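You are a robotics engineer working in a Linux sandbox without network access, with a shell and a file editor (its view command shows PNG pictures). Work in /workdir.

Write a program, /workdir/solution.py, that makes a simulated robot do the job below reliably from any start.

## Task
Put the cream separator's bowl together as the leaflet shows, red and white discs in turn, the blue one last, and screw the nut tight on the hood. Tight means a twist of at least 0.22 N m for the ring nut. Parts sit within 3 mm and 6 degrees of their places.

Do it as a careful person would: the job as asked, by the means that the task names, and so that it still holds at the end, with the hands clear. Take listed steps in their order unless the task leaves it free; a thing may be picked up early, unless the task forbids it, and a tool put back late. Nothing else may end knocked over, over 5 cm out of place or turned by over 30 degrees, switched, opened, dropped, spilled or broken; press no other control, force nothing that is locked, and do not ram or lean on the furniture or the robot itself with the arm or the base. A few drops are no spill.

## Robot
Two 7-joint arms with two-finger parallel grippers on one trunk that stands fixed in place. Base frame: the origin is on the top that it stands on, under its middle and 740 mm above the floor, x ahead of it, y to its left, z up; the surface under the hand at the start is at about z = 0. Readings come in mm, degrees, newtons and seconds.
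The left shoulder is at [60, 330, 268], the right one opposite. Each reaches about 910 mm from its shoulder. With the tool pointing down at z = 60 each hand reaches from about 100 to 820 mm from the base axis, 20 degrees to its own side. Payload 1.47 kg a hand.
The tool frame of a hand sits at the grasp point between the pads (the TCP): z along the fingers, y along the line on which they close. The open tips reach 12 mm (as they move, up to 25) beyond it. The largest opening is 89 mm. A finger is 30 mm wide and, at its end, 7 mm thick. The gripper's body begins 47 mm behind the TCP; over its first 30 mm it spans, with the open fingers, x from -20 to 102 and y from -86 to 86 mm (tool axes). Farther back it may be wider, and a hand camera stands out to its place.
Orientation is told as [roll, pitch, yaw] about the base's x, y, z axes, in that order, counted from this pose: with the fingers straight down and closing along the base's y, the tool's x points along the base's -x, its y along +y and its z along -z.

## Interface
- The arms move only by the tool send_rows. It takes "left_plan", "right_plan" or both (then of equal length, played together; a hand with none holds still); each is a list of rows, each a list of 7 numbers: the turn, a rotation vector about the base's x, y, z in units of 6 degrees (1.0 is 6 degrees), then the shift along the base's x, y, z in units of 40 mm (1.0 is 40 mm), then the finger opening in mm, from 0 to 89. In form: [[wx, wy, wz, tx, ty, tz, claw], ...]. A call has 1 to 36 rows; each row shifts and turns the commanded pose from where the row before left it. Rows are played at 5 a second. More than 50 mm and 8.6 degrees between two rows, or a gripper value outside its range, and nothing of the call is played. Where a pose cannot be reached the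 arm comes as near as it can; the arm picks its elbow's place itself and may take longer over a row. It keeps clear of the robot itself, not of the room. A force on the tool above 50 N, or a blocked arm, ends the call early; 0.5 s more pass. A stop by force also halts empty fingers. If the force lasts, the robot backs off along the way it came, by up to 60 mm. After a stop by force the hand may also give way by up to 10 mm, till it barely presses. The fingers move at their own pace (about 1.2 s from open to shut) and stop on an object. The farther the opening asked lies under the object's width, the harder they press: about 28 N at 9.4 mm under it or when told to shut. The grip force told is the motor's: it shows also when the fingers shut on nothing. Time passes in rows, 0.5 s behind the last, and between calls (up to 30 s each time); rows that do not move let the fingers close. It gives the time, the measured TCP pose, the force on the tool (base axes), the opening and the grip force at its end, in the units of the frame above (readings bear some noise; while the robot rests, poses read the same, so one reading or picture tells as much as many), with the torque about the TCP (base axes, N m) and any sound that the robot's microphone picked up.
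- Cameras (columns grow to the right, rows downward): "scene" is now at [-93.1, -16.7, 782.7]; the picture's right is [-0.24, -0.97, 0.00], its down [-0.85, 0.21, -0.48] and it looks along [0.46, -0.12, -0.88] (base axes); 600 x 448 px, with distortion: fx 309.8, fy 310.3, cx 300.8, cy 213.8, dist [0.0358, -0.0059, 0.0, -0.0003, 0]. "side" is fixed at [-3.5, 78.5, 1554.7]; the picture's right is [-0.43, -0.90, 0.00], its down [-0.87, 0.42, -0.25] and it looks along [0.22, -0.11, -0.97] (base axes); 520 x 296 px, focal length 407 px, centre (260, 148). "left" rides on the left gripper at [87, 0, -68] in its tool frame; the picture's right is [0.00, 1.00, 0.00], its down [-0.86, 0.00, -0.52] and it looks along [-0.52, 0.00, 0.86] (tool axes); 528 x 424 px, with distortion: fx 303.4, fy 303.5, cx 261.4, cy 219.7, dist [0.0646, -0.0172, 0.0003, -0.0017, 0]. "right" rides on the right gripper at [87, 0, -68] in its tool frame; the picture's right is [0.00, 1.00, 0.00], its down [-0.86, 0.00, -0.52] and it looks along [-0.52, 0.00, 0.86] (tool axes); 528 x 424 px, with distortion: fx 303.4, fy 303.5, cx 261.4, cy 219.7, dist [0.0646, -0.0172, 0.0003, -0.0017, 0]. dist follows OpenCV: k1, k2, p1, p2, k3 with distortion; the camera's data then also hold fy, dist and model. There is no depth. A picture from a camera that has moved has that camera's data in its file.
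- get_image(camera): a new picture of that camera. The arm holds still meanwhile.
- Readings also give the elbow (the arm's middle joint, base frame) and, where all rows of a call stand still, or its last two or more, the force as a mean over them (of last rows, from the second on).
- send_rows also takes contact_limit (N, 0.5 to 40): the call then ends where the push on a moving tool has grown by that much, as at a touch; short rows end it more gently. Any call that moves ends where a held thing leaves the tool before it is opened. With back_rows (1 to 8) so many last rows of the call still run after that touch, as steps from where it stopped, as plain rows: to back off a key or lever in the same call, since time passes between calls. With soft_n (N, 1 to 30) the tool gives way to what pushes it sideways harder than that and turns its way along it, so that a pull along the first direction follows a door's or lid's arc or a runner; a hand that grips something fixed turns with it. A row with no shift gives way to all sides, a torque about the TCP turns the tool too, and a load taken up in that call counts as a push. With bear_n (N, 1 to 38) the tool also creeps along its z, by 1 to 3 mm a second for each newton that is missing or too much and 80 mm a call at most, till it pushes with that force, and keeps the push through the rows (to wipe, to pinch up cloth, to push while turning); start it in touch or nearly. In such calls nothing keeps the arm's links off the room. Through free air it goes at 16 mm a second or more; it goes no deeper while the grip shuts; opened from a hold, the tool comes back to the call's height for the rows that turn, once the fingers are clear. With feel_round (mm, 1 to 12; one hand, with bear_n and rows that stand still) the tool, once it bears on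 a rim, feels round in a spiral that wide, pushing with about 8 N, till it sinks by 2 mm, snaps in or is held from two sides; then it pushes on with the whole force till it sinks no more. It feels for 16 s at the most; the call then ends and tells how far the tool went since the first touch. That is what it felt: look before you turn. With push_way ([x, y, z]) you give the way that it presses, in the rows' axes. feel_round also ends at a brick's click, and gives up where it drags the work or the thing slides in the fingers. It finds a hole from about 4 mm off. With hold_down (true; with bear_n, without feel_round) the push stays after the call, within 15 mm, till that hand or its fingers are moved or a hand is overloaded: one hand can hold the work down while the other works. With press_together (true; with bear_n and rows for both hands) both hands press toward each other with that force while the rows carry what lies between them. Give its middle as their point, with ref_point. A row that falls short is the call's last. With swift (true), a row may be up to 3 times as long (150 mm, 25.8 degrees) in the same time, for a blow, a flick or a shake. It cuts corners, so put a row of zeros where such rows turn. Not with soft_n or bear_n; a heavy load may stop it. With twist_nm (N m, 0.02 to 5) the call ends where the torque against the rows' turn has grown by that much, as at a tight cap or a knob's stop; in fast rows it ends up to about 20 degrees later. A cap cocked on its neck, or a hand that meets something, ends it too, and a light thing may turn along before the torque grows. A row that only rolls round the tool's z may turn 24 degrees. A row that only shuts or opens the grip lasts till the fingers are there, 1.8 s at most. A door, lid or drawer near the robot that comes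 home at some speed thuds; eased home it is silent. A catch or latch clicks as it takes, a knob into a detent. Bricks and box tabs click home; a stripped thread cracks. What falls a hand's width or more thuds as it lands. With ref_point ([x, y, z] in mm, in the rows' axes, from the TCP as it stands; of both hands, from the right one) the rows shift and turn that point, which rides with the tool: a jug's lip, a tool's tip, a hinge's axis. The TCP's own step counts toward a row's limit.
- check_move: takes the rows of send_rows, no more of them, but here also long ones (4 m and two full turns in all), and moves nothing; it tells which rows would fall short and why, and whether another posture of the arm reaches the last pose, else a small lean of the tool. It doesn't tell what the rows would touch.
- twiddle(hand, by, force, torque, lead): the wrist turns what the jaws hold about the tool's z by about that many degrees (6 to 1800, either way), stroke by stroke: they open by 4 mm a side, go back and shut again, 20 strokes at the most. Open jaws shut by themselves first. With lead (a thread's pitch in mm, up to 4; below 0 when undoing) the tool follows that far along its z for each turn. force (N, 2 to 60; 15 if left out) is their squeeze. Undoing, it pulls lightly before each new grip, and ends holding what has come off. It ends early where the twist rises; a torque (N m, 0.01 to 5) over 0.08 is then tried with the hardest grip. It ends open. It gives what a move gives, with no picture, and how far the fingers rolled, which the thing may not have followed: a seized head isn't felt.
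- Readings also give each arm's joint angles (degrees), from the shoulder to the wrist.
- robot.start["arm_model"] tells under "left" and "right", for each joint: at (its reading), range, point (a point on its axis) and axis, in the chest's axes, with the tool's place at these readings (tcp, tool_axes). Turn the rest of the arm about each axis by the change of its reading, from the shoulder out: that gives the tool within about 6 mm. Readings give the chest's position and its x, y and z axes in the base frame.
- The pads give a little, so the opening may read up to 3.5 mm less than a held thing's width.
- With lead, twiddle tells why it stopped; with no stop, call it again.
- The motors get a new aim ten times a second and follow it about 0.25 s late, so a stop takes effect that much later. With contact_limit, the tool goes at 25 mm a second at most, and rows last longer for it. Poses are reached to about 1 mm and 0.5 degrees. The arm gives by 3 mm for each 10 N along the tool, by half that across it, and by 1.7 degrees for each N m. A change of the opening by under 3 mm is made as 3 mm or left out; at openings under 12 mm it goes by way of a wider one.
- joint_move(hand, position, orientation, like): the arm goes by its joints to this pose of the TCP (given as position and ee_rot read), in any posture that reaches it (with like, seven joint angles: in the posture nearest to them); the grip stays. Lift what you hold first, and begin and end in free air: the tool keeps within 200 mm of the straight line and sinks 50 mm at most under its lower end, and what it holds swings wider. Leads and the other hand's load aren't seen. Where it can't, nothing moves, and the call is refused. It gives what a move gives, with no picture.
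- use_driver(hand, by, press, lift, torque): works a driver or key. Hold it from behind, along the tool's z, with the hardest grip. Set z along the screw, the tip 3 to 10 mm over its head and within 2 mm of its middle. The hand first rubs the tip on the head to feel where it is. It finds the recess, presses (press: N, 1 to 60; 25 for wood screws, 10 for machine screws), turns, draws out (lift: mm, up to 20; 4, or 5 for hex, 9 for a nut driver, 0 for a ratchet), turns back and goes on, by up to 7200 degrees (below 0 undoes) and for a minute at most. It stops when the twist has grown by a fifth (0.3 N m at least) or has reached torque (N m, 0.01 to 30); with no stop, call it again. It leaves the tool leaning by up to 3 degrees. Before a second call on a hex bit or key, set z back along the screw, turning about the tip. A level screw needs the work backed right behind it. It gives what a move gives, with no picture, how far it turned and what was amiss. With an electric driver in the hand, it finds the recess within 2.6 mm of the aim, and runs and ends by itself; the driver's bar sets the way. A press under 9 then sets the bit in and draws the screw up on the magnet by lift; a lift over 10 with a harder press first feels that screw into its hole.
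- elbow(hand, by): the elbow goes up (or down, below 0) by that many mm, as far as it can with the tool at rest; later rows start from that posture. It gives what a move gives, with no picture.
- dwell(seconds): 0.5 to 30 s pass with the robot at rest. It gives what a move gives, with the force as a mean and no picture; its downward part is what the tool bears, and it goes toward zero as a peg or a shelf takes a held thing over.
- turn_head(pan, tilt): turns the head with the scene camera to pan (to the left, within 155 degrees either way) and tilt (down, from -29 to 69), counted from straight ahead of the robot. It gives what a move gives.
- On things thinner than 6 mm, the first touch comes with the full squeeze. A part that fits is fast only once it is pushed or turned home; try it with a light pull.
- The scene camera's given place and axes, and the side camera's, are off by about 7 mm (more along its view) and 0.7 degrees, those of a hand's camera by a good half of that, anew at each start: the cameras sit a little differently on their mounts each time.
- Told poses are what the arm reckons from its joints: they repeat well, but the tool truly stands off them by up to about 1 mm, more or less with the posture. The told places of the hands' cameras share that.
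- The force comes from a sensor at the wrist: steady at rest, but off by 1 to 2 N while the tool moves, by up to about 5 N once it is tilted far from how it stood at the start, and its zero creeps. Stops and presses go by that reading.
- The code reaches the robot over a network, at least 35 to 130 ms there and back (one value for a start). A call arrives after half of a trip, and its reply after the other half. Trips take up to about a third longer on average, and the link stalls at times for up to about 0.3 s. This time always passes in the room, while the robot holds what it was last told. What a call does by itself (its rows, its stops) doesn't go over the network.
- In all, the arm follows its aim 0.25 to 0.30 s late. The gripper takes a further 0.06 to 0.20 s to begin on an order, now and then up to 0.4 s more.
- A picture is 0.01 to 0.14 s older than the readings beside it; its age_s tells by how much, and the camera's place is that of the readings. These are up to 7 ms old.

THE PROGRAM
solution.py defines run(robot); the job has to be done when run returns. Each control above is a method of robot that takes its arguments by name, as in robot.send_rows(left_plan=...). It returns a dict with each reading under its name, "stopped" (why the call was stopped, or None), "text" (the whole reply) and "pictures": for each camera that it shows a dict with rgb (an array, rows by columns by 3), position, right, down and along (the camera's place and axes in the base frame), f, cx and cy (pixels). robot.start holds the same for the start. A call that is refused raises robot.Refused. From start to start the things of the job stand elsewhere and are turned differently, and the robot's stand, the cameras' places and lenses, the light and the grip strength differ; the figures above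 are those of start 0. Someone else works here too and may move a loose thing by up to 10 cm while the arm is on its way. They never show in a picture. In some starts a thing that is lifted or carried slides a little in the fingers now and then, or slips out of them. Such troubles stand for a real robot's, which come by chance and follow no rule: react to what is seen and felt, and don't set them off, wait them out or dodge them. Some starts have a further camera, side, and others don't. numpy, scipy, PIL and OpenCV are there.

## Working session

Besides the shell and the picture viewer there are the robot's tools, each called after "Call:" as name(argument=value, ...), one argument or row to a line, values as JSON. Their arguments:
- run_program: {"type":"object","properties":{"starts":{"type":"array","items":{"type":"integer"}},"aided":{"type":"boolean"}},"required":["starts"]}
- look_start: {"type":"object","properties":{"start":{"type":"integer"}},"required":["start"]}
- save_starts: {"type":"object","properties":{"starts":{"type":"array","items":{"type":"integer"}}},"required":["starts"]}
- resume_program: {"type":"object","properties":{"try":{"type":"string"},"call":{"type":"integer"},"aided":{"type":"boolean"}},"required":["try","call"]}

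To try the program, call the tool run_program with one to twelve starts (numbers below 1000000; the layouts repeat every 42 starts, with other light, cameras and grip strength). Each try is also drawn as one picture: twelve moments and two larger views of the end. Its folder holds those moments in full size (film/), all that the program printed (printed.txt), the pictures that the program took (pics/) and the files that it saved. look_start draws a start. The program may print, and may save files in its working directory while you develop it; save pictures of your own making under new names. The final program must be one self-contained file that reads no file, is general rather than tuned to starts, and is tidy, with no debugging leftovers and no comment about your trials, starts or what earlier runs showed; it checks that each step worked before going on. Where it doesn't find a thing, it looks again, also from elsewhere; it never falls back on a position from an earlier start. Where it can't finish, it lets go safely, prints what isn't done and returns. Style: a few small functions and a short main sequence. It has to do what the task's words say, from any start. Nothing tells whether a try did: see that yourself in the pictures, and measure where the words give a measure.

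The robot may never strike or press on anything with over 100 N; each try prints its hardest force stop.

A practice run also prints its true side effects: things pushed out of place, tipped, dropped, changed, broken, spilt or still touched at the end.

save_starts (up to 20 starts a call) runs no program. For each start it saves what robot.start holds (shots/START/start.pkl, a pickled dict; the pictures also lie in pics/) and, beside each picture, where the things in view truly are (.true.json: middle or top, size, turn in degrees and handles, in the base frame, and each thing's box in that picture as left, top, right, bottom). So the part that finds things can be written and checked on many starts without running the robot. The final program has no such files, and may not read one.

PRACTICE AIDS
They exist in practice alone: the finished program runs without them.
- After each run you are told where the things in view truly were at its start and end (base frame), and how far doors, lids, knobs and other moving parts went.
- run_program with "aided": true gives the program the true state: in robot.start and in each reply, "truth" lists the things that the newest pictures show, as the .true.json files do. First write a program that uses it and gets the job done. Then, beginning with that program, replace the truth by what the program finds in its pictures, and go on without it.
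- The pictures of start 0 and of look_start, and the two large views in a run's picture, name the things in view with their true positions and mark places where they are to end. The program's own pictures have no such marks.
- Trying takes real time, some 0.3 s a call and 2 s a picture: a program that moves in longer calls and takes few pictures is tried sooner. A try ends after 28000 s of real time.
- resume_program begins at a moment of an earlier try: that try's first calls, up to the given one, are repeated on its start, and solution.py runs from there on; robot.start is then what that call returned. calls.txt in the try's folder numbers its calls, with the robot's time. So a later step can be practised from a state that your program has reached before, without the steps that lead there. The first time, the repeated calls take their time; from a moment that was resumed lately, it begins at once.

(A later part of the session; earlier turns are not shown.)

Call:
run_program(
  starts=[4,14,3364,3365,3374,3392,3398,3400,3393,3377,3384,3388],
)

```text
start 4: the program ran to its end; ended at 839 s after 374 calls; force stops 0; side effects: none; picture: runs/043_start4/film.png
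truly, at the start (base frame, mm): sealing ring middle [140.0, -230.0, 4.0], turned 27.0 degrees; disc carrier middle [428.0, -79.0, 42.0], turned -167.0 degrees; ribbed disc middle [198.0, -19.0, 13.0], turned 136.0 degrees; smooth disc middle [449.0, -356.0, 13.0], turned -48.0 degrees; ribbed disc middle [695.0, -243.0, 13.0], turned 13.0 degrees; smooth disc middle [102.0, -76.0, 13.0], turned -41.0 degrees; ribbed disc middle [56.0, 106.0, 13.0], turned -61.0 degrees; smooth disc middle [781.0, -446.0, 13.0], turned -116.0 degrees; cream disc middle [247.0, 172.0, 18.0], turned 0.0 degrees; bowl hood middle [551.0, -208.0, 52.0], turned 25.0 degrees; ring nut middle [372.0, -316.0, 8.0], turned 68.0 degrees; separator leaflet middle [571.0, 43.0, 133.0], turned -49.0 degrees
truly, at the end (base frame, mm): sealing ring middle [374.0, -191.0, 24.0], turned 110.0 degrees; disc carrier middle [375.0, -191.0, 76.0], turned -178.0 degrees; ribbed disc middle [375.0, -191.0, 71.0], turned 93.0 degrees; smooth disc middle [375.0, -190.0, 79.0], turned -20.0 degrees; ribbed disc middle [375.0, -191.0, 87.0], turned 60.0 degrees; smooth disc middle [375.0, -191.0, 63.0], turned -1.0 degrees; ribbed disc middle [375.0, -191.0, 55.0], turned 158.0 degrees; smooth disc middle [375.0, -191.0, 95.0], turned -83.0 degrees; cream disc middle [374.0, -190.0, 107.0], turned -66.0 degrees; bowl hood middle [375.0, -191.0, 80.0], turned 36.0 degrees; ring nut middle [375.0, -191.0, 140.0], turned 61.0 degrees

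start 14: the program ran to its end; ended at 821 s after 386 calls; force stops 0; side effects: none; picture: runs/043_start14/film.png
truly, at the start (base frame, mm): sealing ring middle [279.0, -296.0, 4.0], turned 24.0 degrees; disc carrier middle [470.0, -141.0, 42.0], turned -101.0 degrees; ribbed disc middle [201.0, 128.0, 13.0], turned 1.0 degrees; smooth disc middle [429.0, -312.0, 13.0], turned 130.0 degrees; ribbed disc middle [445.0, -510.0, 13.0], turned -66.0 degrees; smooth disc middle [284.0, -121.0, 13.0], turned 38.0 degrees; ribbed disc middle [7.0, 157.0, 13.0], turned -37.0 degrees; smooth disc middle [745.0, -439.0, 13.0], turned -27.0 degrees; cream disc middle [106.0, -92.0, 18.0], turned -170.0 degrees; bowl hood middle [571.0, -345.0, 52.0], turned -66.0 degrees; ring nut middle [352.0, -35.0, 8.0], turned 131.0 degrees; separator leaflet middle [579.0, 17.0, 133.0], turned -51.0 degrees
truly, at the end (base frame, mm): sealing ring middle [375.0, -191.0, 24.0], turned 61.0 degrees; disc carrier middle [374.0, -191.0, 76.0], turned -102.0 degrees; ribbed disc middle [375.0, -191.0, 71.0], turned -49.0 degrees; smooth disc middle [375.0, -191.0, 79.0], turned -159.0 degrees; ribbed disc middle [374.0, -191.0, 55.0], turned -14.0 degrees; smooth disc middle [374.0, -191.0, 63.0], turned 60.0 degrees; ribbed disc middle [374.0, -191.0, 87.0], turned 111.0 degrees; smooth disc middle [375.0, -192.0, 95.0], turned 7.0 degrees; cream disc middle [375.0, -191.0, 107.0], turned -146.0 degrees; bowl hood middle [375.0, -191.0, 80.0], turned -40.0 degrees; ring nut middle [375.0, -191.0, 140.0], turned 21.0 degrees

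start 3364: the program ran to its end; ended at 762 s after 345 calls; force stops 0; side effects: none; picture: runs/043_start3364/film.png
truly, at the start (base frame, mm): sealing ring middle [140.0, -230.0, 4.0], turned 27.0 degrees; disc carrier middle [428.0, -79.0, 42.0], turned -167.0 degrees; ribbed disc middle [198.0, -19.0, 13.0], turned 136.0 degrees; smooth disc middle [449.0, -356.0, 13.0], turned -48.0 degrees; ribbed disc middle [695.0, -243.0, 13.0], turned 13.0 degrees; smooth disc middle [102.0, -76.0, 13.0], turned -41.0 degrees; ribbed disc middle [56.0, 106.0, 13.0], turned -61.0 degrees; smooth disc middle [781.0, -446.0, 13.0], turned -116.0 degrees; cream disc middle [247.0, 172.0, 18.0], turned 0.0 degrees; bowl hood middle [551.0, -208.0, 52.0], turned 25.0 degrees; ring nut middle [372.0, -316.0, 8.0], turned 68.0 degrees; separator leaflet middle [571.0, 43.0, 133.0], turned -49.0 degrees
truly, at the end (base frame, mm): sealing ring middle [375.0, -191.0, 24.0], turned -20.0 degrees; disc carrier middle [375.0, -191.0, 76.0], turned -177.0 degrees; ribbed disc middle [375.0, -191.0, 55.0], turned 96.0 degrees; smooth disc middle [375.0, -191.0, 63.0], turned -19.0 degrees; ribbed disc middle [375.0, -191.0, 87.0], turned 60.0 degrees; smooth disc middle [375.0, -191.0, 95.0], turned -51.0 degrees; ribbed disc middle [375.0, -191.0, 71.0], turned -29.0 degrees; smooth disc middle [375.0, -190.0, 79.0], turned -103.0 degrees; cream disc middle [375.0, -191.0, 107.0], turned -46.0 degrees; bowl hood middle [375.0, -192.0, 80.0], turned 35.0 degrees; ring nut middle [375.0, -191.0, 140.0], turned 60.0 degrees

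start 3365: the program ran to its end; ended at 765 s after 334 calls; force stops 0; side effects: none; picture: runs/043_start3365/film.png
truly, at the start (base frame, mm): sealing ring middle [233.0, 78.0, 4.0], turned -106.0 degrees; disc carrier middle [467.0, -78.0, 42.0], turned -17.0 degrees; ribbed disc middle [195.0, -48.0, 13.0], turned 4.0 degrees; smooth disc middle [219.0, -457.0, 13.0], turned -87.0 degrees; ribbed disc middle [281.0, -287.0, 13.0], turned 2.0 degrees; smooth disc middle [385.0, 44.0, 13.0], turned 162.0 degrees; ribbed disc middle [347.0, 252.0, 13.0], turned -85.0 degrees; smooth disc middle [381.0, -436.0, 13.0], turned -77.0 degrees; cream disc middle [476.0, 280.0, 18.0], turned -10.0 degrees; bowl hood middle [547.0, -352.0, 52.0], turned -129.0 degrees; ring nut middle [416.0, -187.0, 8.0], turned -32.0 degrees; separator leaflet middle [645.0, -46.0, 133.0], turned -85.0 degrees
truly, at the end (base frame, mm): sealing ring middle [330.0, -100.0, 24.0], turned -163.0 degrees; disc carrier middle [330.0, -101.0, 76.0], turned -9.0 degrees; ribbed disc middle [330.0, -100.0, 71.0], turned -20.0 degrees; smooth disc middle [330.0, -100.0, 95.0], turned -8.0 degrees; ribbed disc middle [330.0, -100.0, 55.0], turned 13.0 degrees; smooth disc middle [330.0, -101.0, 63.0], turned 146.0 degrees; ribbed disc middle [330.0, -101.0, 87.0], turned -128.0 degrees; smooth disc middle [330.0, -101.0, 79.0], turned -19.0 degrees; cream disc middle [330.0, -100.0, 107.0], turned -60.0 degrees; bowl hood middle [329.0, -100.0, 80.0], turned -87.0 degrees; ring nut middle [330.0, -100.0, 140.0], turned -69.0 degrees

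start 3374: the program ran to its end; ended at 1020 s after 482 calls; force stops 0; side effects: none; picture: runs/043_start3374/film.png
truly, at the start (base frame, mm): sealing ring middle [279.0, -296.0, 4.0], turned 24.0 degrees; disc carrier middle [470.0, -141.0, 42.0], turned -101.0 degrees; ribbed disc middle [201.0, 128.0, 13.0], turned 1.0 degrees; smooth disc middle [429.0, -312.0, 13.0], turned 130.0 degrees; ribbed disc middle [445.0, -510.0, 13.0], turned -66.0 degrees; smooth disc middle [284.0, -121.0, 13.0], turned 38.0 degrees; ribbed disc middle [7.0, 157.0, 13.0], turned -37.0 degrees; smooth disc middle [745.0, -439.0, 13.0], turned -27.0 degrees; cream disc middle [106.0, -92.0, 18.0], turned -170.0 degrees; bowl hood middle [571.0, -345.0, 52.0], turned -66.0 degrees; ring nut middle [352.0, -35.0, 8.0], turned 131.0 degrees; separator leaflet middle [579.0, 17.0, 133.0], turned -51.0 degrees
truly, at the end (base frame, mm): sealing ring middle [374.0, -191.0, 24.0], turned 46.0 degrees; disc carrier middle [375.0, -191.0, 76.0], turned -97.0 degrees; ribbed disc middle [376.0, -191.0, 71.0], turned -48.0 degrees; smooth disc middle [376.0, -191.0, 63.0], turned 132.0 degrees; ribbed disc middle [375.0, -191.0, 55.0], turned -15.0 degrees; smooth disc middle [375.0, -191.0, 95.0], turned -127.0 degrees; ribbed disc middle [375.0, -191.0, 87.0], turned 110.0 degrees; smooth disc middle [375.0, -191.0, 79.0], turned -13.0 degrees; cream disc middle [375.0, -191.0, 107.0], turned -146.0 degrees; bowl hood middle [375.0, -190.0, 80.0], turned -40.0 degrees; ring nut middle [375.0, -191.0, 140.0], turned 20.0 degrees

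start 3392: the program ran to its end; ended at 854 s after 385 calls; force stops 0; side effects: none; picture: runs/043_start3392/film.png
truly, at the start (base frame, mm): sealing ring middle [26.0, -161.0, 4.0], turned -160.0 degrees; disc carrier middle [350.0, -153.0, 42.0], turned 73.0 degrees; ribbed disc middle [251.0, -9.0, 13.0], turned -81.0 degrees; smooth disc middle [358.0, -515.0, 13.0], turned -162.0 degrees; ribbed disc middle [577.0, -507.0, 13.0], turned -138.0 degrees; smooth disc middle [160.0, -153.0, 13.0], turned 94.0 degrees; ribbed disc middle [172.0, 129.0, 13.0], turned 159.0 degrees; smooth disc middle [134.0, -586.0, 13.0], turned -4.0 degrees; cream disc middle [564.0, 112.0, 18.0], turned -61.0 degrees; bowl hood middle [237.0, -460.0, 52.0], turned 107.0 degrees; ring nut middle [484.0, -456.0, 8.0], turned 115.0 degrees; separator leaflet middle [555.0, -187.0, 133.0], turned -89.0 degrees
truly, at the end (base frame, mm): sealing ring middle [280.0, -250.0, 24.0], turned 108.0 degrees; disc carrier middle [280.0, -250.0, 76.0], turned 58.0 degrees; ribbed disc middle [279.0, -251.0, 55.0], turned -122.0 degrees; smooth disc middle [280.0, -250.0, 79.0], turned -114.0 degrees; ribbed disc middle [280.0, -250.0, 87.0], turned -64.0 degrees; smooth disc middle [279.0, -250.0, 63.0], turned 56.0 degrees; ribbed disc middle [280.0, -250.0, 71.0], turned -140.0 degrees; cream disc middle [280.0, -250.0, 107.0], turned -117.0 degrees; bowl hood middle [279.0, -249.0, 80.0], turned 163.0 degrees; ring nut middle [280.0, -250.0, 140.0], turned -51.0 degrees

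start 3398: the program ran to its end; ended at 802 s after 358 calls; force stops 0; side effects: none; picture: runs/043_start3398/film.png
truly, at the start (base frame, mm): sealing ring middle [409.0, -294.0, 4.0], turned -111.0 degrees; disc carrier middle [120.0, -121.0, 42.0], turned -72.0 degrees; ribbed disc middle [217.0, -17.0, 13.0], turned -3.0 degrees; smooth disc middle [201.0, -704.0, 13.0], turned -96.0 degrees; ribbed disc middle [413.0, -426.0, 13.0], turned -70.0 degrees; smooth disc middle [235.0, -117.0, 13.0], turned -174.0 degrees; ribbed disc middle [173.0, 172.0, 13.0], turned -28.0 degrees; smooth disc middle [327.0, -687.0, 13.0], turned 62.0 degrees; cream disc middle [370.0, -68.0, 18.0], turned -13.0 degrees; bowl hood middle [279.0, -422.0, 52.0], turned -14.0 degrees; ring nut middle [178.0, -314.0, 8.0], turned 175.0 degrees; separator leaflet middle [587.0, -176.0, 133.0], turned -91.0 degrees
truly, at the end (base frame, mm): sealing ring middle [280.0, -250.0, 24.0], turned -88.0 degrees; disc carrier middle [280.0, -250.0, 76.0], turned -123.0 degrees; ribbed disc middle [280.0, -250.0, 55.0], turned -50.0 degrees; smooth disc middle [281.0, -250.0, 95.0], turned -8.0 degrees; ribbed disc middle [281.0, -250.0, 87.0], turned -26.0 degrees; smooth disc middle [280.0, -250.0, 63.0], turned 157.0 degrees; ribbed disc middle [280.0, -251.0, 71.0], turned 21.0 degrees; smooth disc middle [280.0, -251.0, 79.0], turned 131.0 degrees; cream disc middle [280.0, -250.0, 107.0], turned -34.0 degrees; bowl hood middle [280.0, -251.0, 80.0], turned 28.0 degrees; ring nut middle [280.0, -250.0, 140.0], turned 111.0 degrees

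start 3400: the program ran to its end; ended at 770 s after 338 calls; force stops 0; side effects: none; picture: runs/043_start3400/film.png
truly, at the start (base frame, mm): sealing ring middle [308.0, 3.0, 4.0], turned -64.0 degrees; disc carrier middle [438.0, -151.0, 42.0], turned 81.0 degrees; ribbed disc middle [303.0, 172.0, 13.0], turned 149.0 degrees; smooth disc middle [338.0, -341.0, 13.0], turned 154.0 degrees; ribbed disc middle [456.0, -391.0, 13.0], turned -118.0 degrees; smooth disc middle [580.0, 360.0, 13.0], turned -29.0 degrees; ribbed disc middle [374.0, 377.0, 13.0], turned 28.0 degrees; smooth disc middle [285.0, -540.0, 13.0], turned -109.0 degrees; cream disc middle [498.0, 247.0, 18.0], turned 5.0 degrees; bowl hood middle [187.0, -330.0, 52.0], turned 30.0 degrees; ring nut middle [221.0, -114.0, 8.0], turned -76.0 degrees; separator leaflet middle [645.0, -123.0, 133.0], turned -87.0 degrees
truly, at the end (base frame, mm): sealing ring middle [330.0, -100.0, 24.0], turned -53.0 degrees; disc carrier middle [330.0, -100.0, 76.0], turned 96.0 degrees; ribbed disc middle [330.0, -100.0, 71.0], turned 124.0 degrees; smooth disc middle [329.0, -101.0, 63.0], turned -164.0 degrees; ribbed disc middle [330.0, -101.0, 55.0], turned -67.0 degrees; smooth disc middle [330.0, -101.0, 79.0], turned -91.0 degrees; ribbed disc middle [330.0, -100.0, 87.0], turned -39.0 degrees; smooth disc middle [330.0, -101.0, 95.0], turned -26.0 degrees; cream disc middle [330.0, -100.0, 107.0], turned -42.0 degrees; bowl hood middle [330.0, -101.0, 80.0], turned 71.0 degrees; ring nut middle [330.0, -100.0, 140.0], turned 71.0 degrees

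start 3393: the program ran to its end; ended at 1463 s after 822 calls; force stops 0; side effects: bowl nut on the floor; picture: runs/043_start3393/film.png
truly, at the start (base frame, mm): sealing ring middle [101.0, -145.0, 4.0], turned -120.0 degrees; disc carrier middle [463.0, -133.0, 42.0], turned 4.0 degrees; ribbed disc middle [319.0, 79.0, 13.0], turned -122.0 degrees; smooth disc middle [353.0, -439.0, 13.0], turned 160.0 degrees; ribbed disc middle [452.0, -274.0, 13.0], turned 60.0 degrees; smooth disc middle [454.0, 50.0, 13.0], turned -78.0 degrees; ribbed disc middle [337.0, 269.0, 13.0], turned 31.0 degrees; smooth disc middle [535.0, -596.0, 13.0], turned 71.0 degrees; cream disc middle [497.0, 156.0, 18.0], turned 3.0 degrees; bowl hood middle [204.0, -342.0, 52.0], turned 102.0 degrees; ring nut middle [165.0, -460.0, 8.0], turned -147.0 degrees; separator leaflet middle [639.0, -148.0, 133.0], turned -89.0 degrees
truly, at the end (base frame, mm): sealing ring middle [329.0, -200.0, 24.0], turned -51.0 degrees; disc carrier middle [330.0, -200.0, 76.0], turned -25.0 degrees; ribbed disc middle [330.0, -200.0, 71.0], turned -158.0 degrees; smooth disc middle [329.0, -200.0, 63.0], turned -154.0 degrees; ribbed disc middle [330.0, -200.0, 55.0], turned 78.0 degrees; smooth disc middle [329.0, -200.0, 79.0], turned -105.0 degrees; ribbed disc middle [330.0, -201.0, 87.0], turned -20.0 degrees; smooth disc middle [330.0, -200.0, 95.0], turned 127.0 degrees; cream disc middle [330.0, -200.0, 107.0], turned -102.0 degrees; bowl hood middle [330.0, -201.0, 80.0], turned 132.0 degrees; ring nut middle [-1965.0, -566.0, -723.0], turned -162.0 degrees
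Not done: no ring nut is to be seen. Still to go on: ring nut.

start 3377: the program ran to its end; ended at 892 s after 404 calls; force stops 0; side effects: none; picture: runs/043_start3377/film.png
truly, at the start (base frame, mm): sealing ring middle [280.0, 138.0, 4.0], turned -92.0 degrees; disc carrier middle [444.0, 25.0, 42.0], turned -145.0 degrees; ribbed disc middle [204.0, -57.0, 13.0], turned 109.0 degrees; smooth disc middle [186.0, -395.0, 13.0], turned -102.0 degrees; ribbed disc middle [372.0, -423.0, 13.0], turned -157.0 degrees; smooth disc middle [440.0, -162.0, 13.0], turned -21.0 degrees; ribbed disc middle [404.0, 196.0, 13.0], turned 164.0 degrees; smooth disc middle [346.0, -277.0, 13.0], turned 96.0 degrees; cream disc middle [412.0, 382.0, 18.0], turned -155.0 degrees; bowl hood middle [184.0, -273.0, 52.0], turned -49.0 degrees; ring nut middle [310.0, -3.0, 8.0], turned -80.0 degrees; separator leaflet middle [633.0, -196.0, 133.0], turned -93.0 degrees
truly, at the end (base frame, mm): sealing ring middle [330.0, -100.0, 24.0], turned 92.0 degrees; disc carrier middle [330.0, -100.0, 76.0], turned -166.0 degrees; ribbed disc middle [330.0, -100.0, 55.0], turned 84.0 degrees; smooth disc middle [330.0, -100.0, 79.0], turned -26.0 degrees; ribbed disc middle [331.0, -100.0, 71.0], turned -101.0 degrees; smooth disc middle [330.0, -100.0, 63.0], turned -3.0 degrees; ribbed disc middle [330.0, -101.0, 87.0], turned 126.0 degrees; smooth disc middle [331.0, -99.0, 95.0], turned 126.0 degrees; cream disc middle [330.0, -100.0, 107.0], turned 105.0 degrees; bowl hood middle [330.0, -100.0, 80.0], turned -34.0 degrees; ring nut middle [330.0, -100.0, 140.0], turned 112.0 degrees

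start 3384: the program ran to its end; ended at 804 s after 362 calls; force stops 0; side effects: none; picture: runs/043_start3384/film.png
truly, at the start (base frame, mm): sealing ring middle [121.0, -102.0, 4.0], turned -123.0 degrees; disc carrier middle [144.0, 181.0, 42.0], turned -164.0 degrees; ribbed disc middle [470.0, 197.0, 13.0], turned 3.0 degrees; smooth disc middle [177.0, -279.0, 13.0], turned -108.0 degrees; ribbed disc middle [351.0, -390.0, 13.0], turned 171.0 degrees; smooth disc middle [259.0, 103.0, 13.0], turned 53.0 degrees; ribbed disc middle [266.0, 353.0, 13.0], turned 77.0 degrees; smooth disc middle [231.0, -399.0, 13.0], turned -171.0 degrees; cream disc middle [408.0, 396.0, 18.0], turned -109.0 degrees; bowl hood middle [379.0, -524.0, 52.0], turned 81.0 degrees; ring nut middle [263.0, -252.0, 8.0], turned -177.0 degrees; separator leaflet middle [495.0, -91.0, 133.0], turned -80.0 degrees
truly, at the end (base frame, mm): sealing ring middle [281.0, -50.0, 24.0], turned -76.0 degrees; disc carrier middle [280.0, -50.0, 76.0], turned -166.0 degrees; ribbed disc middle [280.0, -50.0, 87.0], turned -138.0 degrees; smooth disc middle [281.0, -50.0, 79.0], turned -59.0 degrees; ribbed disc middle [280.0, -50.0, 71.0], turned -105.0 degrees; smooth disc middle [280.0, -50.0, 63.0], turned 43.0 degrees; ribbed disc middle [280.0, -50.0, 55.0], turned 12.0 degrees; smooth disc middle [280.0, -50.0, 95.0], turned -117.0 degrees; bowl hood middle [280.0, -49.0, 80.0], turned 163.0 degrees; ring nut middle [280.0, -50.0, 140.0], turned 96.0 degrees

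start 3388: the program ran to its end; ended at 804 s after 365 calls; force stops 0; side effects: none; picture: runs/043_start3388/film.png
truly, at the start (base frame, mm): sealing ring middle [166.0, 16.0, 4.0], turned -117.0 degrees; disc carrier middle [353.0, 56.0, 42.0], turned -169.0 degrees; ribbed disc middle [392.0, 180.0, 13.0], turned -120.0 degrees; smooth disc middle [166.0, -399.0, 13.0], turned 134.0 degrees; ribbed disc middle [238.0, -234.0, 13.0], turned -14.0 degrees; smooth disc middle [597.0, 163.0, 13.0], turned -17.0 degrees; ribbed disc middle [175.0, 153.0, 13.0], turned 11.0 degrees; smooth disc middle [283.0, -557.0, 13.0], turned -114.0 degrees; cream disc middle [521.0, 345.0, 18.0], turned -133.0 degrees; bowl hood middle [413.0, -445.0, 52.0], turned -111.0 degrees; ring nut middle [395.0, -218.0, 8.0], turned 59.0 degrees; separator leaflet middle [616.0, -180.0, 133.0], turned -96.0 degrees
truly, at the end (base frame, mm): sealing ring middle [330.0, -100.0, 24.0], turned 173.0 degrees; disc carrier middle [330.0, -100.0, 76.0], turned 175.0 degrees; ribbed disc middle [331.0, -100.0, 71.0], turned -154.0 degrees; smooth disc middle [330.0, -100.0, 95.0], turned -153.0 degrees; ribbed disc middle [330.0, -100.0, 87.0], turned 7.0 degrees; smooth disc middle [329.0, -100.0, 63.0], turned -85.0 degrees; ribbed disc middle [330.0, -100.0, 55.0], turned 15.0 degrees; smooth disc middle [330.0, -101.0, 79.0], turned -28.0 degrees; cream disc middle [330.0, -101.0, 107.0], turned 168.0 degrees; bowl hood middle [330.0, -99.0, 80.0], turned -34.0 degrees; ring nut middle [330.0, -100.0, 140.0], turned 32.0 degrees
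```

```bash
cd /workdir/dev && N=8 W=190 ./sm $(cd ../runs; ls -d 043_* | grep -v 3393); N=60 W=200 ./sm 043_start3393
```

```text
== 043_start14: 13 plans, 0 unflips, lowers 1 1 1 1 1 1 1 1 1 2 1, torque 1/4
[78] pick>lift>slide t141 l [241.4 -271.2 134.4] [0. 44.8 69.5] w 0.0 STOP the held thing left the tool
[90] pick>lift>slide t161 l [234.2 -247.8 115.8] [0. 45. 58.9] w 0.0 STOP the held thing left the tool
== 043_start3364: 12 plans, 0 unflips, lowers 1 1 1 1 1 1 1 1 1 1 1, torque 1/4
last look white disc [100. -76.8 0.] ev -inf
== 043_start3365: 11 plans, 0 unflips, lowers 1 1 1 1 1 1 1 1 1 2 1, torque 1/4
== 043_start3374: 20 plans, 0 unflips, lowers 1 1 1 1 1 1 1 1 1 1 1, torque 1/4
[206] travel>reach>follow t371 r [375.9 -190.2 211.1] [-0.1 0.1 -156.2] w 17.9 STOP the held thing left the tool
rests False white disc [376.4 -189.5 59.5] ev -inf
plan white disc [393.9 -369.5 26.2] tilt 180 lean -103 ev 3.6 [(-27, 'right', 180, 173), (-30, 'right', 165, 143), (-32, 'right', -165, 93)]
last look white disc [394. -368.1 27.5] tilt 180 lean 155 ev -inf
plan white disc [394.4 -368.2 26.9] tilt 180 lean 148 ev 3.1 [(-30, 'right', 180, 173), (-30, 'right', 165, 143), (-32, 'right', -165, 93)]
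last look white disc [394.2 -368.2 27.4] tilt 180 lean 159 ev -inf
plan white disc [394. -368.4 26.7] tilt 180 lean 128 ev 2.7 [(-30, 'right', 165, 143), (-32, 'right', -165, 93), (-34, 'right', 153, 143)]
last look white disc [394.3 -368.1 27.3] tilt 180 lean 130 ev -inf
== 043_start3377: 13 plans, 0 unflips, lowers 1 1 1 1 1 1 1 1 1 13 1, torque 1/4
[278] travel>reach>follow t539 l [397.9 117.1 213.7] [0.2 0. 148.] w 17.7 heard: thud | STOP the held thing left the tool
rests False blue disc [329.3 -100.8 90.] ev -inf
set down [230.9 1.9 30.7 -27. 242.8] 31.005581054837986
[374] try_step>set_down>slide t699 r [230.8 1.7 103.5] [0.1 -26.9 -117.3] w 22.0 heard: thud | STOP the held thing left the tool
== 043_start3384: 11 plans, 0 unflips, lowers 1 1 1 1 1 1 1 1 1 1 1, torque 1/4
== 043_start3388: 11 plans, 0 unflips, lowers 1 1 1 1 1 1 1 1 1 1 1, torque 1/4
[184] put_on>lower>slide t337 l [328.8 -98.9 151.6] [0. 0.1 122.1] w 17.6 STOP the held thing left the tool
rests False white disc [328.6 -99.6 49.8] ev 2.4
== 043_start3392: 13 plans, 0 unflips, lowers 1 1 1 1 1 1 1 1 1 1 1, torque 1/5
seen None
set down [257.5 -113.5 30.4 -15. 227.6] 31.19641471402454
== 043_start3398: 12 plans, 0 unflips, lowers 1 1 1 1 1 1 1 1 1 1 1, torque 1/4
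set down [341.3 -551.3 30.8 -27. 141.8] 31.199534575323323
== 043_start3400: 11 plans, 0 unflips, lowers 1 1 1 1 1 1 1 1 1 1 1, torque 1/4
== 043_start4: 11 plans, 0 unflips, lowers 1 1 1 1 1 1 1 1 1 1 1, torque 1/4
== 043_start3393: 24 plans, 1 unflips, lowers 1 1 1 1 1 1 1 1 1 1, torque 0/0
[133] pick>lift>slide t242 r [463.1 -133.4 216.] [0. 0.1 -153.7] w 9.3 STOP the held thing left the tool
[150] travel>reach>follow t278 l [339.5 -198.2 254.8] [-0.8 0.1 117.9] w 8.4 heard: thud | STOP the held thing left the tool
rests False disc carrier [330.1 -200.1 34.9] ev -3.0
plan disc carrier [457.6 -97.2 37.1] tilt 106 lean -26 ev 2.0 [(-34, 'right', 125, 154), (-43, 'left', 125, 154)]
set down [397.8 -108.7 37.6 19. 99.3] 21.85135742484775
plan disc carrier [390.7 -59.5 36.2] tilt 105 lean -81 ev 2.0 [(-20, 'right', 80, 99), (-21, 'left', 80, 99), (-38, 'left', 100, 99)]
set down [128.3 104.2 60.9 80. 373.4] 16.9072677733166
last look red disc [313.5 75.8 0.] ev -inf
[423] pick>lift>slide t805 l [497.1 156.5 164.3] [-0.1 0. 168.2] w 18.3 STOP the held thing left the tool
[439] pick>lift>slide t835 r [496.9 155. 212.6] [0.2 -0.1 -132.1] w 18.3 heard: thud | STOP the held thing left the tool
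[493] pick>lift>slide t935 r [165.2 -460.7 135.9] [0.1 -26.6 128.8] w 22.0 STOP the held thing left the tool
set down [311. -58.9 31.1 -27. 227.2] 31.20868095611806
[548] pick>lift>slide t1030 r [310.4 -59.9 158.4] [0.2 0.1 -132.9] w 21.5 STOP the held thing left the tool
[572] travel>reach>follow t1074 l [344.4 -175.2 205.6] [-0.1 -0.3 119.6] w 22.0 heard: thud | STOP the held thing left the tool
rests False ring nut [332.7 -203.2 127.3] ev -inf
plan ring nut [331.5 17.1 18.] tilt 90 lean -168 ev 3.3 [(6, 'left', 80, 12), (3, 'left', 63, 12), (-7, 'right', 80, 372)]
set down [243.6 -23.6 21.2 80. -14.1] -7.951133751975984
[606] travel>reach>follow t1129 l [251.7 -92. 323.9] [0.3 50.6 -5.7] w 22.0 heard: thud | STOP the held thing left the tool
[607] let_go>release>set_fingers t1130 l [251.7 -92. 323.7] [0.3 50.5 -5.6] w 51.9 heard: thud, thud, thud, thud
[608] set_down>let_go>slide t1131 l [251.6 -92. 323.7] [0.3 50.5 -5.6] w 51.9 heard: thud
plan ring nut [142.3 457.9 17.6] tilt 89 lean 4 ev 0.3 [(7, 'left', 63, 184), (-28, 'left', -45, 364), (-88, 'left', 45, 184)]
seen None
plan ring nut [142.9 457.8 17.6] tilt 89 lean 5 ev 0.3 [(3, 'left', 63, 185), (-27, 'left', -45, 365), (-28, 'left', 45, 185)]
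seen None
Not done: no ring nut is to be seen. Still to go on: ring nut.
```

```bash
cd /workdir/dev && N=60 W=200 ./sm 043_start3374; sed -n '/^\[596\]/,/^\[612\]/p' ../runs/043_start3393/log.txt | cut -c1-220; cat src/b_see.py
```

```text
== 043_start3374: 20 plans, 0 unflips, lowers 1 1 1 1 1 1 1 1 1 1 1, torque 1/4
[206] travel>reach>follow t371 r [375.9 -190.2 211.1] [-0.1 0.1 -156.2] w 17.9 STOP the held thing left the tool
rests False white disc [376.4 -189.5 59.5] ev -inf
plan white disc [393.9 -369.5 26.2] tilt 180 lean -103 ev 3.6 [(-27, 'right', 180, 173), (-30, 'right', 165, 143), (-32, 'right', -165, 93)]
last look white disc [394. -368.1 27.5] tilt 180 lean 155 ev -inf
plan white disc [394.4 -368.2 26.9] tilt 180 lean 148 ev 3.1 [(-30, 'right', 180, 173), (-30, 'right', 165, 143), (-32, 'right', -165, 93)]
last look white disc [394.2 -368.2 27.4] tilt 180 lean 159 ev -inf
plan white disc [394. -368.4 26.7] tilt 180 lean 128 ev 2.7 [(-30, 'right', 165, 143), (-32, 'right', -165, 93), (-34, 'right', 153, 143)]
last look white disc [394.3 -368.1 27.3] tilt 180 lean 130 ev -inf
plan white disc [393.9 -368.3 26.3] tilt 180 lean 120 ev 3.1 [(-32, 'right', -165, 93), (-34, 'right', 153, 143), (-34, 'right', 165, 143)]
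[259] pick>lift>slide t462 r [394.1 -366.9 169.1] [-0.1 15. 93.4] w 58.9 STOP the held thing left the tool
plan white disc [360.9 -385. 27.1] tilt 180 lean 81 ev 3.4 [(-33, 'right', 153, 170), (-33, 'right', 165, 170), (-35, 'right', -153, 110)]
offer white disc [260. 0. 330.] tilt 76 lean 90 ev 0.0 (np.float64(30.808997058869284), array([260. , -4. , 331.6, 76.5, 270.])) (np.float64(30.962169889085875), array([260. , 45. , 340.8, 76.5, 90.])
last look white disc [259.5 0.1 328.2] tilt 75 lean 91 ev -inf
set down [357.4 -331.5 29.5 -27. 149.9] 30.260850579039786
plan white disc [355.2 -330.3 26.] tilt 180 lean -120 ev 2.0 [(-30, 'right', 165, 160), (-31, 'right', 180, 180), (-32, 'right', -165, 100)]
last look white disc [355. -329.9 27.4] tilt 180 lean 132 ev -inf
plan white disc [355.1 -329.8 26.5] tilt 180 lean 106 ev 2.8 [(-30, 'right', 180, 180), (-32, 'right', -165, 100), (-33, 'left', -165, 114)]
last look white disc [355.4 -329.7 27.5] tilt 180 lean 168 ev -inf
plan white disc [355.4 -330. 26.9] tilt 180 lean 130 ev 3.8 [(-32, 'right', -165, 100), (-33, 'left', -165, 114), (-34, 'right', 153, 150)]
offer white disc [440. 0. 330.] tilt 82 lean 120 ev 0.0 (np.float64(29.370847909994556), array([442.1, -3.6, 331.1, -82.5, 120.])) (np.float64(30.50005935137727), array([417. , 39.8, 336. , 82.5, 120.
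set down [234.7 -90.2 46.5 0. 112.6] 31.59684264688409
[596] on_spindle>look_around>view p126 []
on spindle ring nut [ 330.  -200.7  121.1] tilt 6 lean 166 ev -inf
plan ring nut [331.5  17.1  18. ] tilt 90 lean -168 ev 3.3 [(6, 'left', 80, 12), (3, 'left', 63, 12), (-7, 'right', 80, 372)]
[597] travel>reach>follow t1110 l [303.1  10.8 200. ] [ 0.1 -9.9 11.8] F [ 0.4 -0.8  0.1] w 88.7 J [  40  -14   16  138   -7   53 -108] E [ 32 334 564] 
[598] pick>look_closely>view p127 []
seen ring nut [331.3  17.6  17.8] tilt 94 lean -167 ev 1.4
[599] pick>grip>slide t1116 l [298.9  10.6  75.4] [  0.3 -13.5  13.1] F [ 0.6 -0.6  0.1] w 53.9 J [ 38   1  20 146 -26  31 -88] E [ 92 283 560] 
[600] pick>grip>view p128 []
last look ring nut [333.2  17.9  16.7] tilt 94 lean -168 ev 2.9
[601] pick>grip>slide t1119 l [311.6  13.2  29.4] [ -0.3 -13.7  11.8] F [ 0.5 -0.6  0.1] w 53.9 J [ 37  10  16 145 -39  24 -80] E [131 258 548] 
[602] pick>grip>set_fingers t1121 l [311.6  13.2  29.4] [ -0.3 -13.7  11.8] F [ 0.6 -0.4  0.4] w 35.7 J [ 37  10  16 145 -39  24 -80] E [131 258 548] 
[603] pick>lift>slide t1122 l [311.6  13.4  36.3] [  0.2 -13.8  11.2] F [ 0.5 -0.7 -1. ] w 35.7 J [ 37   8  17 145 -37  25 -82] E [126 262 550] 
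[604] pick>lift>slide t1124 l [311.5  13.2 178.7] [ -0.3 -13.6  12.2] F [ 0.4 -0.8 -0.9] w 35.7 J [  38  -13   19  140  -12   47 -104] E [ 36 327 565] 
set down [243.6 -23.6  21.2  80.  -14.1] -7.951133751975984
[605] travel>reach>follow t1127 l [281.  -91.6 321.6] [-0.1 19.1  2.6] F [ 0.8 -0.3 -1.4] w 35.7 J [  39    8   16   93   14   90 -123] E [119 262 552] 
[606] travel>reach>follow t1129 l [251.7 -92.  323.9] [ 0.3 50.6 -5.7] F [ 0.7  0.  -0.9] w 22.0 J [  34   26   18   77   29  114 -129] E [193 220 510] heard: thud | stopped in row 6 (left hand): the held thing left the 
The ring nut slipped out of the left hand.
[607] let_go>release>set_fingers t1130 l [251.7 -92.  323.7] [ 0.3 50.5 -5.6] F [ 0.7  0.  -0.8] w 51.9 J [  34   26   18   77   29  114 -129] E [193 220 510] heard: thud, thud, thud, thud
[608] set_down>let_go>slide t1131 l [251.6 -92.  323.7] [ 0.3 50.5 -5.6] F [ 0.8  0.  -0.8] w 51.9 J [  34   26   18   77   29  114 -129] E [193 220 510] heard: thud
[609] set_down>let_go>set_fingers t1132 l [251.6 -92.  323.7] [ 0.3 50.5 -5.6] F [ 0.8  0.  -0.9] w 88.7 J [  34   26   18   77   29  114 -129] E [193 220 510] 
[610] set_down>let_go>view p129 []
[611] park>reach>follow t1135 l [432.7  71.6 330.9] [-0.4 36.8 46.4] F [ 1.  -0.2 -0.1] w 88.7 J [  15    4    2  100   33   93 -119] E [130 309 557] 
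[612] park>reach>follow t1137 l [479.4 300.5 337.1] [ 0.3 24.3 93.1] F [ 0.9 -0.7 -0.5] w 88.7 J [  1 -11  -9 114  23  81 -99] E [ 53 339 566] 
# ---------------------------------------------------------------- seeing

def colour_masks(rgb):
    """Sorts the pixels by their colour against the table's, which takes out light and cast."""
    r, g, b = np.log(cv2.GaussianBlur(rgb, (0, 0), 0.8) + 8).transpose(2, 0, 1)
    tone = np.stack([(r + g + b) / 3, r - g, g - b])
    brown = (abs(tone[0] - 4.4) < 0.6) & (abs(tone[1] - 0.24) < 0.13) & (abs(tone[2] - 0.17) < 0.13)
    light, red, yellow = tone - np.median(tone[:, brown | ~brown.any()], axis=1)[:, None, None]
    return {"table": (abs(red) < 0.1) & (abs(yellow) < 0.1) & (light < 0.35),
            "wall": (red > 0.2) & (yellow > 0.35),
            "white": (light > 0.25) & (red < 0.05) & (abs(yellow + 0.1) < 0.2),
            "black": (light < -0.25) & (red + yellow < -0.15) & (red > -0.4),
            "green": (red < -0.22) & (yellow > red + 0.12) & (light < 0.3),
            "red": (red > 0.2) & (yellow < 0.2),
            "blue": (red < -0.25) & (yellow < -0.3),
            "brass": (yellow > 0.25) & (yellow > red)}


class View:
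    """A picture with its camera: the eye's place and the axes right, down, along as columns."""

    def __init__(self, pic, tool=None, opening=None):
        self.pic, self.tool, self.opening = pic, tool, opening
        self.eye, self.axes = np.array(pic["position"]), np.array([pic["right"], pic["down"], pic["along"]]).T
        rgb = np.float32(pic["rgb"])
        self.masks = colour_masks(rgb)
        lab = cv2.cvtColor(rgb / 255, cv2.COLOR_RGB2Lab)
        self.lab = cv2.GaussianBlur(lab, (0, 0), 0.7) * np.float32([1, 2, 2])
        down, right = np.gradient(self.lab, axis=(0, 1))
        grain = ((down - 1j * right) ** 2).sum(-1)
        self.grain = gaussian_filter(grain / (abs(grain) + 6), 1.5)     # the edges' directions, squared

    def mount(self, error):
        """Places a hand's camera by the tool's frame and the shift and turn that its mount is off by."""
        place, axes = self.tool
        self.eye = place + axes @ (CAMERA + error[:3])
        self.axes = axes @ turn(error[3:]) @ [[0, -0.8559, -0.5172], [1, 0, 0], [0, -0.5172, 0.8559]]

    def project(self, points):
        pic = self.pic
        ray = (points - self.eye) @ self.axes
        flat = ray[..., :2] / np.maximum(ray[..., 2:], 1)
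        k1, k2, p1, p2, k3 = pic.get("dist", np.zeros(5))
        r2 = np.minimum((flat ** 2).sum(-1, keepdims=True), 3)
        gain = 1 + r2 * (k1 + r2 * (k2 + r2 * k3)) + 2 * np.clip(flat, -2, 2) @ [[p2], [p1]]
        return (flat * gain + r2 * [p2, p1]) * [pic["f"], pic.get("fy", pic["f"])] + [pic["cx"], pic["cy"]]

    def sample(self, image, points):
        """The image's value at each point; zero outside of it."""
        image = np.pad(image, 1)
        u, v = np.moveaxis(self.project(points) + 1.5, -1, 0).astype(int)
        return image[v.clip(0, image.shape[0] - 1), u.clip(0, image.shape[1] - 1)]

    def shows(self, colour, points):
        return self.sample(self.masks[colour], points)

    def direction(self, points, tangents):
        return unit(self.project(points + 0.1 * tangents) - self.project(points))

    def unhidden(self, points):
        """Whether each point is in sight past the fingers."""
        if not self.tool:
            return np.ones(len(points), bool)
        place, axes = self.tool
        ray = (points - self.eye) @ axes
        x, y, _ = (CAMERA + ray * (FINGER_TIP - CAMERA[2]) / np.maximum(ray[:, 2:], FINGER_TIP - CAMERA[2])).T
        return (x > 18) | (abs(y) < self.opening / 2 - 2)

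    def edges(self, points, tangents, reach):
        """Seeks the edge across each outline point: its pixel, the normal, whether there is one."""
        start, normal = self.project(points), self.direction(points, tangents) @ [[0, -1], [1, 0]]
        steps = np.arange(-reach - 1, reach + 1.01, 0.25)
        line = np.float32(start[:, None] + steps[:, None] * normal[:, None])
        tones = cv2.remap(self.lab, line, None, cv2.INTER_CUBIC, borderValue=[np.nan] * 3)
        slope = np.nan_to_num(length(tones[:, 4:] - tones[:, :-4]))
        before, here, after, steps = slope[:, :-2], slope[:, 1:-1], slope[:, 2:], steps[3:-3]
        peaks = ((here >= before) & (here > after) & (here > 2.5)) * here * np.exp(-(steps / reach) ** 2)
        shift = steps + 0.125 * (before - after) / np.minimum(before - 2 * here + after, -1e-6)
        best = np.arange(len(start)), peaks.argmax(1)
        return start + shift[best][:, None] * normal, normal, peaks[best] > 0


def outline(kind, eye):
    """Points and tangents of the outline that a part shows to an eye, both in the part's frame."""
    profile = np.array(kind.profile, float)
    sides = np.diff(profile, axis=0)
    radii, heights = profile[:profile[:, 1].argmax() + 1].T
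    if eye[2] < 0:
        profile[-1, 1] = profile[-3, 1]
    points, tangents = [], []
    for i, (r, z) in enumerate(profile):
        out = heading(np.arange(0, 360, 120 / r))
        rim = r * out + z * UP
        facing = [((eye - rim) * (dz * out - dr * UP)).sum(1) > 0 for dr, dz in sides[max(i - 1, 0):i + 1]]
        edge = (facing[0] != facing[-1]) | (len(facing) == 1)
        points.append(rim[edge])
        tangents.append(np.cross(UP, out)[edge])
    for (r, z), (dr, dz) in zip(profile, sides):
        grazing = (r + dr * (eye[2] - z) / dz) / (length(eye[:2]) + 1e-6) if dz > 0 else 1
        if abs(grazing) < 1:
            for out in heading(bearing(eye) + np.degrees(np.arccos(grazing)) * np.array([-1, 1])):
                along = np.arange(1, np.hypot(dr, dz), 2)[:, None] * unit(dr * out + dz * UP)
                points.append(r * out + z * UP + along)
                tangents.append(unit(along))
    points, tangents = np.concatenate(points), np.concatenate(tangents)
    sight = points[:, None] + np.arange(3, 150, 3)[:, None] * unit(eye - points)[:, None]
    off_axis, outer = length(sight[..., :2]), np.interp(sight[..., 2], heights, radii, left=0, right=0)
    inner = profile[-1, 0] + (outer - radii[-1]) * (eye[2] < 0)
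    hidden = (off_axis > inner) & (off_axis < outer - 0.3)
    return points[~hidden.any(1)], tangents[~hidden.any(1)]


def fit(kind, views, pose, spread, reaches=(6, 4, 2, 2)):
    """Fits a part's outline to the views' edges.

    pose(x, view) gives the part's foot and axes for the unknowns x, which are expected within
    spread of zero. Returns x, the share of the outline that lies on an edge, and its length.
    """
    x, prior = np.zeros(len(spread)), np.diag(4 / np.square(spread))

    def misses(x):
        poses = [pose(x, view) for view in views]
        return np.concatenate([((view.project(foot + points @ axes.T) - pixel) * normal).sum(1)[found]
                               for view, (foot, axes), (points, pixel, normal, found) in zip(views, poses, seen)])

    zoom = max(1, 350 / length(views[0].eye - pose(x, views[0])[0]))
    for reach in zoom * np.array(reaches):
        seen = []
        for view in views:
            foot, axes = pose(x, view)
            points, tangents = outline(kind, (view.eye - foot) @ axes)
            keep = view.unhidden(foot + points @ axes.T)
            if keep.sum() <= 0.3 * len(keep):
                return x, 0, 1
            seen.append((points[keep], *view.edges(foot + points[keep] @ axes.T, tangents[keep] @ axes.T, reach)))
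        for _ in range(3):
            miss = misses(x)
            slopes = np.array([misses(x + step) - miss for step in 0.01 * np.eye(len(x))]) / 0.01
            weighted = slopes / (1 + (3 * miss / reach) ** 2)
            x = x - np.linalg.solve(weighted @ slopes.T + prior, weighted @ miss + prior @ x)
    count = sum(len(points) for points, *_ in seen)
    return x, (abs(misses(x)) < max(1, 0.7 * zoom)).sum() / count, count


def find_wall(view):
    """The wall behind the table's far edge, as its normal and distance."""
    lines = grid(np.arange(-75, 76, 1.5), np.arange(350, 1200, 8))
    normal = heading(lines[:, :1])
    points = lines[:, 1, None, None] * normal + np.arange(-900, 900, 20)[:, None] * np.cross(UP, normal)
    votes = (view.shows("table", points - 20 * normal) & view.shows("wall", points + 20 * normal)).sum(1)
    return tuple(lines[votes >= 0.95 * votes.max()].mean(0)) if votes.max() >= 10 else None


def find_leaflet(view, wall):
    """The leaflet that stands before the wall, as the middle of its foot and its heading."""
    border = np.r_[grid(np.linspace(-1, 1, 14), [-1, 1]), grid([-1, 1], np.linspace(-1, 1, 10))]
    tries = grid(wall[1] - np.arange(150, 380, 8), np.arange(-700, 700, 8), wall[0] + np.arange(-21, 22, 3))
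    feet = tries[:, :1] * heading(wall[0]) + tries[:, 1:2] * heading(wall[0] + 90)
    rise, across = 0.49 * heading(tries[:, 2:]) + 0.872 * UP, heading(tries[:, 2:] + 90)

    def white(margin):
        return view.shows("white", feet[:, None] + (210 + margin) * border[:, :1] * across
                          + (152 + (152 + margin) * border[:, 1:]) * rise)

    votes = (white(-8) & ~white(8)).mean(1)
    return (feet[votes.argmax()], tries[votes.argmax(), 2]) if votes.max() > 0.5 else None


def likely_places(view, kind, places):
    """The few places where the picture has a patch of the part's colour and size."""
    inside, around = circles(Part(kind, 0), kind.patch[:2]).reshape(-1, 3), circle(*kind.patch[2])
    places = places[view.shows(kind.colour, places[:, None] + inside[:16:3]).sum(1) > 1]
    score = (view.shows(kind.colour, places[:, None] + inside).mean(1)
             - 1.5 * view.shows(kind.colour, places[:, None] + around).mean(1))
    for _ in range(10):
        if not len(score) or score.max() < 0.3:
            break
        apart = length(places - places[score.argmax()])
        yield places[(apart < 20) & (score >= 0.85 * score.max())].mean(0)
        score[apart < 40] = 0


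def match(views, part, shifts):
    """Tries the part at these shifts; returns it where the pictures' edges run most like its outline."""
    axes, scores = leaning(part.tilt, part.lean), 0
    for view in views:
        points, tangents = (a[::3] @ axes.T for a in outline(part.kind, (view.eye - part.place) @ axes))
        way = view.direction(part.place + points, tangents) @ [1, -1j]
        scores += (view.sample(view.grain, part.place + shifts[:, None] + points) * way ** 2).real.mean(1)
    return part._replace(place=part.place + shifts[scores.argmax()], evidence=scores.max())


def best(parts):
    return max(parts, key=lambda part: part.evidence, default=None)


def toppled(view, standing, tilt):
    """The part, lying at that tilt, that matches the picture best where it seemed to stand."""
    sight, tries = middle(standing) - view.eye, []
    for lean in range(0, 360, 12) if tilt < 180 else [0]:
        part = lying(standing.kind, np.zeros(3), tilt, lean)
        shift = view.eye + sight * (middle(part) - view.eye)[2] / sight[2] - middle(part)
        tries.append(match([view], part._replace(place=part.place + shift), square(part.kind.profile[0][0], 4)))
    return best(tries)


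def colouring(views, part):
    """The share of the part that shows in its colour."""
    patch = part.kind.patch[:2] if part.tilt < 60 else [(0.7 * r, z) for r, z in part.kind.profile[:2]]
    return np.mean([view.shows(part.kind.colour, circles(part, patch)) for view in views])


def measure(views, guess, spread):
    """The part as it is near the guess; its evidence is above zero if the pictures bear it out.

    spread tells how far off the guess may be: in x and y and, if given, in z and in two tilts.
    """
    def pose(x, _=None):
        x = np.r_[x, 0, 0, 0, 0]
        return guess.place + x[:3], axes @ turn(x[3:6])

    kind, axes = guess.kind, leaning(guess.tilt, guess.lean)
    x, share, size = fit(kind, views, pose, spread)
    place, axes = pose(x)
    tilt = np.degrees(np.arccos(axes[2, 2].clip(-1, 1)))
    part = Part(kind, place, tilt if 5 < tilt < 172 else 180 * round(tilt / 180), bearing(axes[:, 2]))
    return part._replace(evidence=(share - 0.6) * np.sqrt(size) if share and colouring(views, part) > 0.3 else -np.inf)


def refind(view, guess):
    """The part near the guess; unless it stands on the table, its height and tilt are measured too."""
    return measure([view], match([view], guess, square(15, 3)), LOOSE if guess.place[2] else LOOSE[:2])


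def on_table(view, part):
    """Whether there is table around the part, and around the nut no wood, which looks much like brass."""
    spot = middle(part) * [1, 1, 0]
    if part.kind is NUT and view.shows("brass", spot + circle(37, 12)).any():
        return False
    return view.shows("table", spot + circle(part.kind.patch[2][0] + 20, 0)).mean() > 0.4


def candidates(view, kinds, places):
    """What the picture may show. The first kind is also tried fallen over, where it doesn't plainly stand."""
    for guess in (Part(kind, place) for kind in kinds for place in likely_places(view, kind, places)):
        if on_table(view, guess):
            standing = refind(view, guess)
            tilts = guess.kind.tilts if guess.kind is kinds[0] and standing.evidence < 3 else ()
            fallen = [measure([view], toppled(view, guess, tilt), LOOSE) for tilt in tilts]
            yield from (part for part in [standing, *fallen] if on_table(view, part))


def sort_out(view, found, built):
    """The loose parts among those found; of two that claim the same pixels the better one counts."""
    def shape(part):
        return cv2.convexHull(np.float32(view.project(circles(part, part.kind.profile).reshape(-1, 3))))

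    parts = []
    for part in sorted((p._replace(evidence=p.evidence - bool(p.place[2])) for p in found), key=lambda p: -p.evidence):
        if part.evidence > 0 and all(cv2.intersectConvexConvex(shape(part), shape(other))[0]
                                     < 0.5 * cv2.contourArea(shape(part)) for other in built + parts):
            parts.append(part._replace(evidence=part.evidence * min(1, 450 / length(part.place - view.eye))))
    return parts
```

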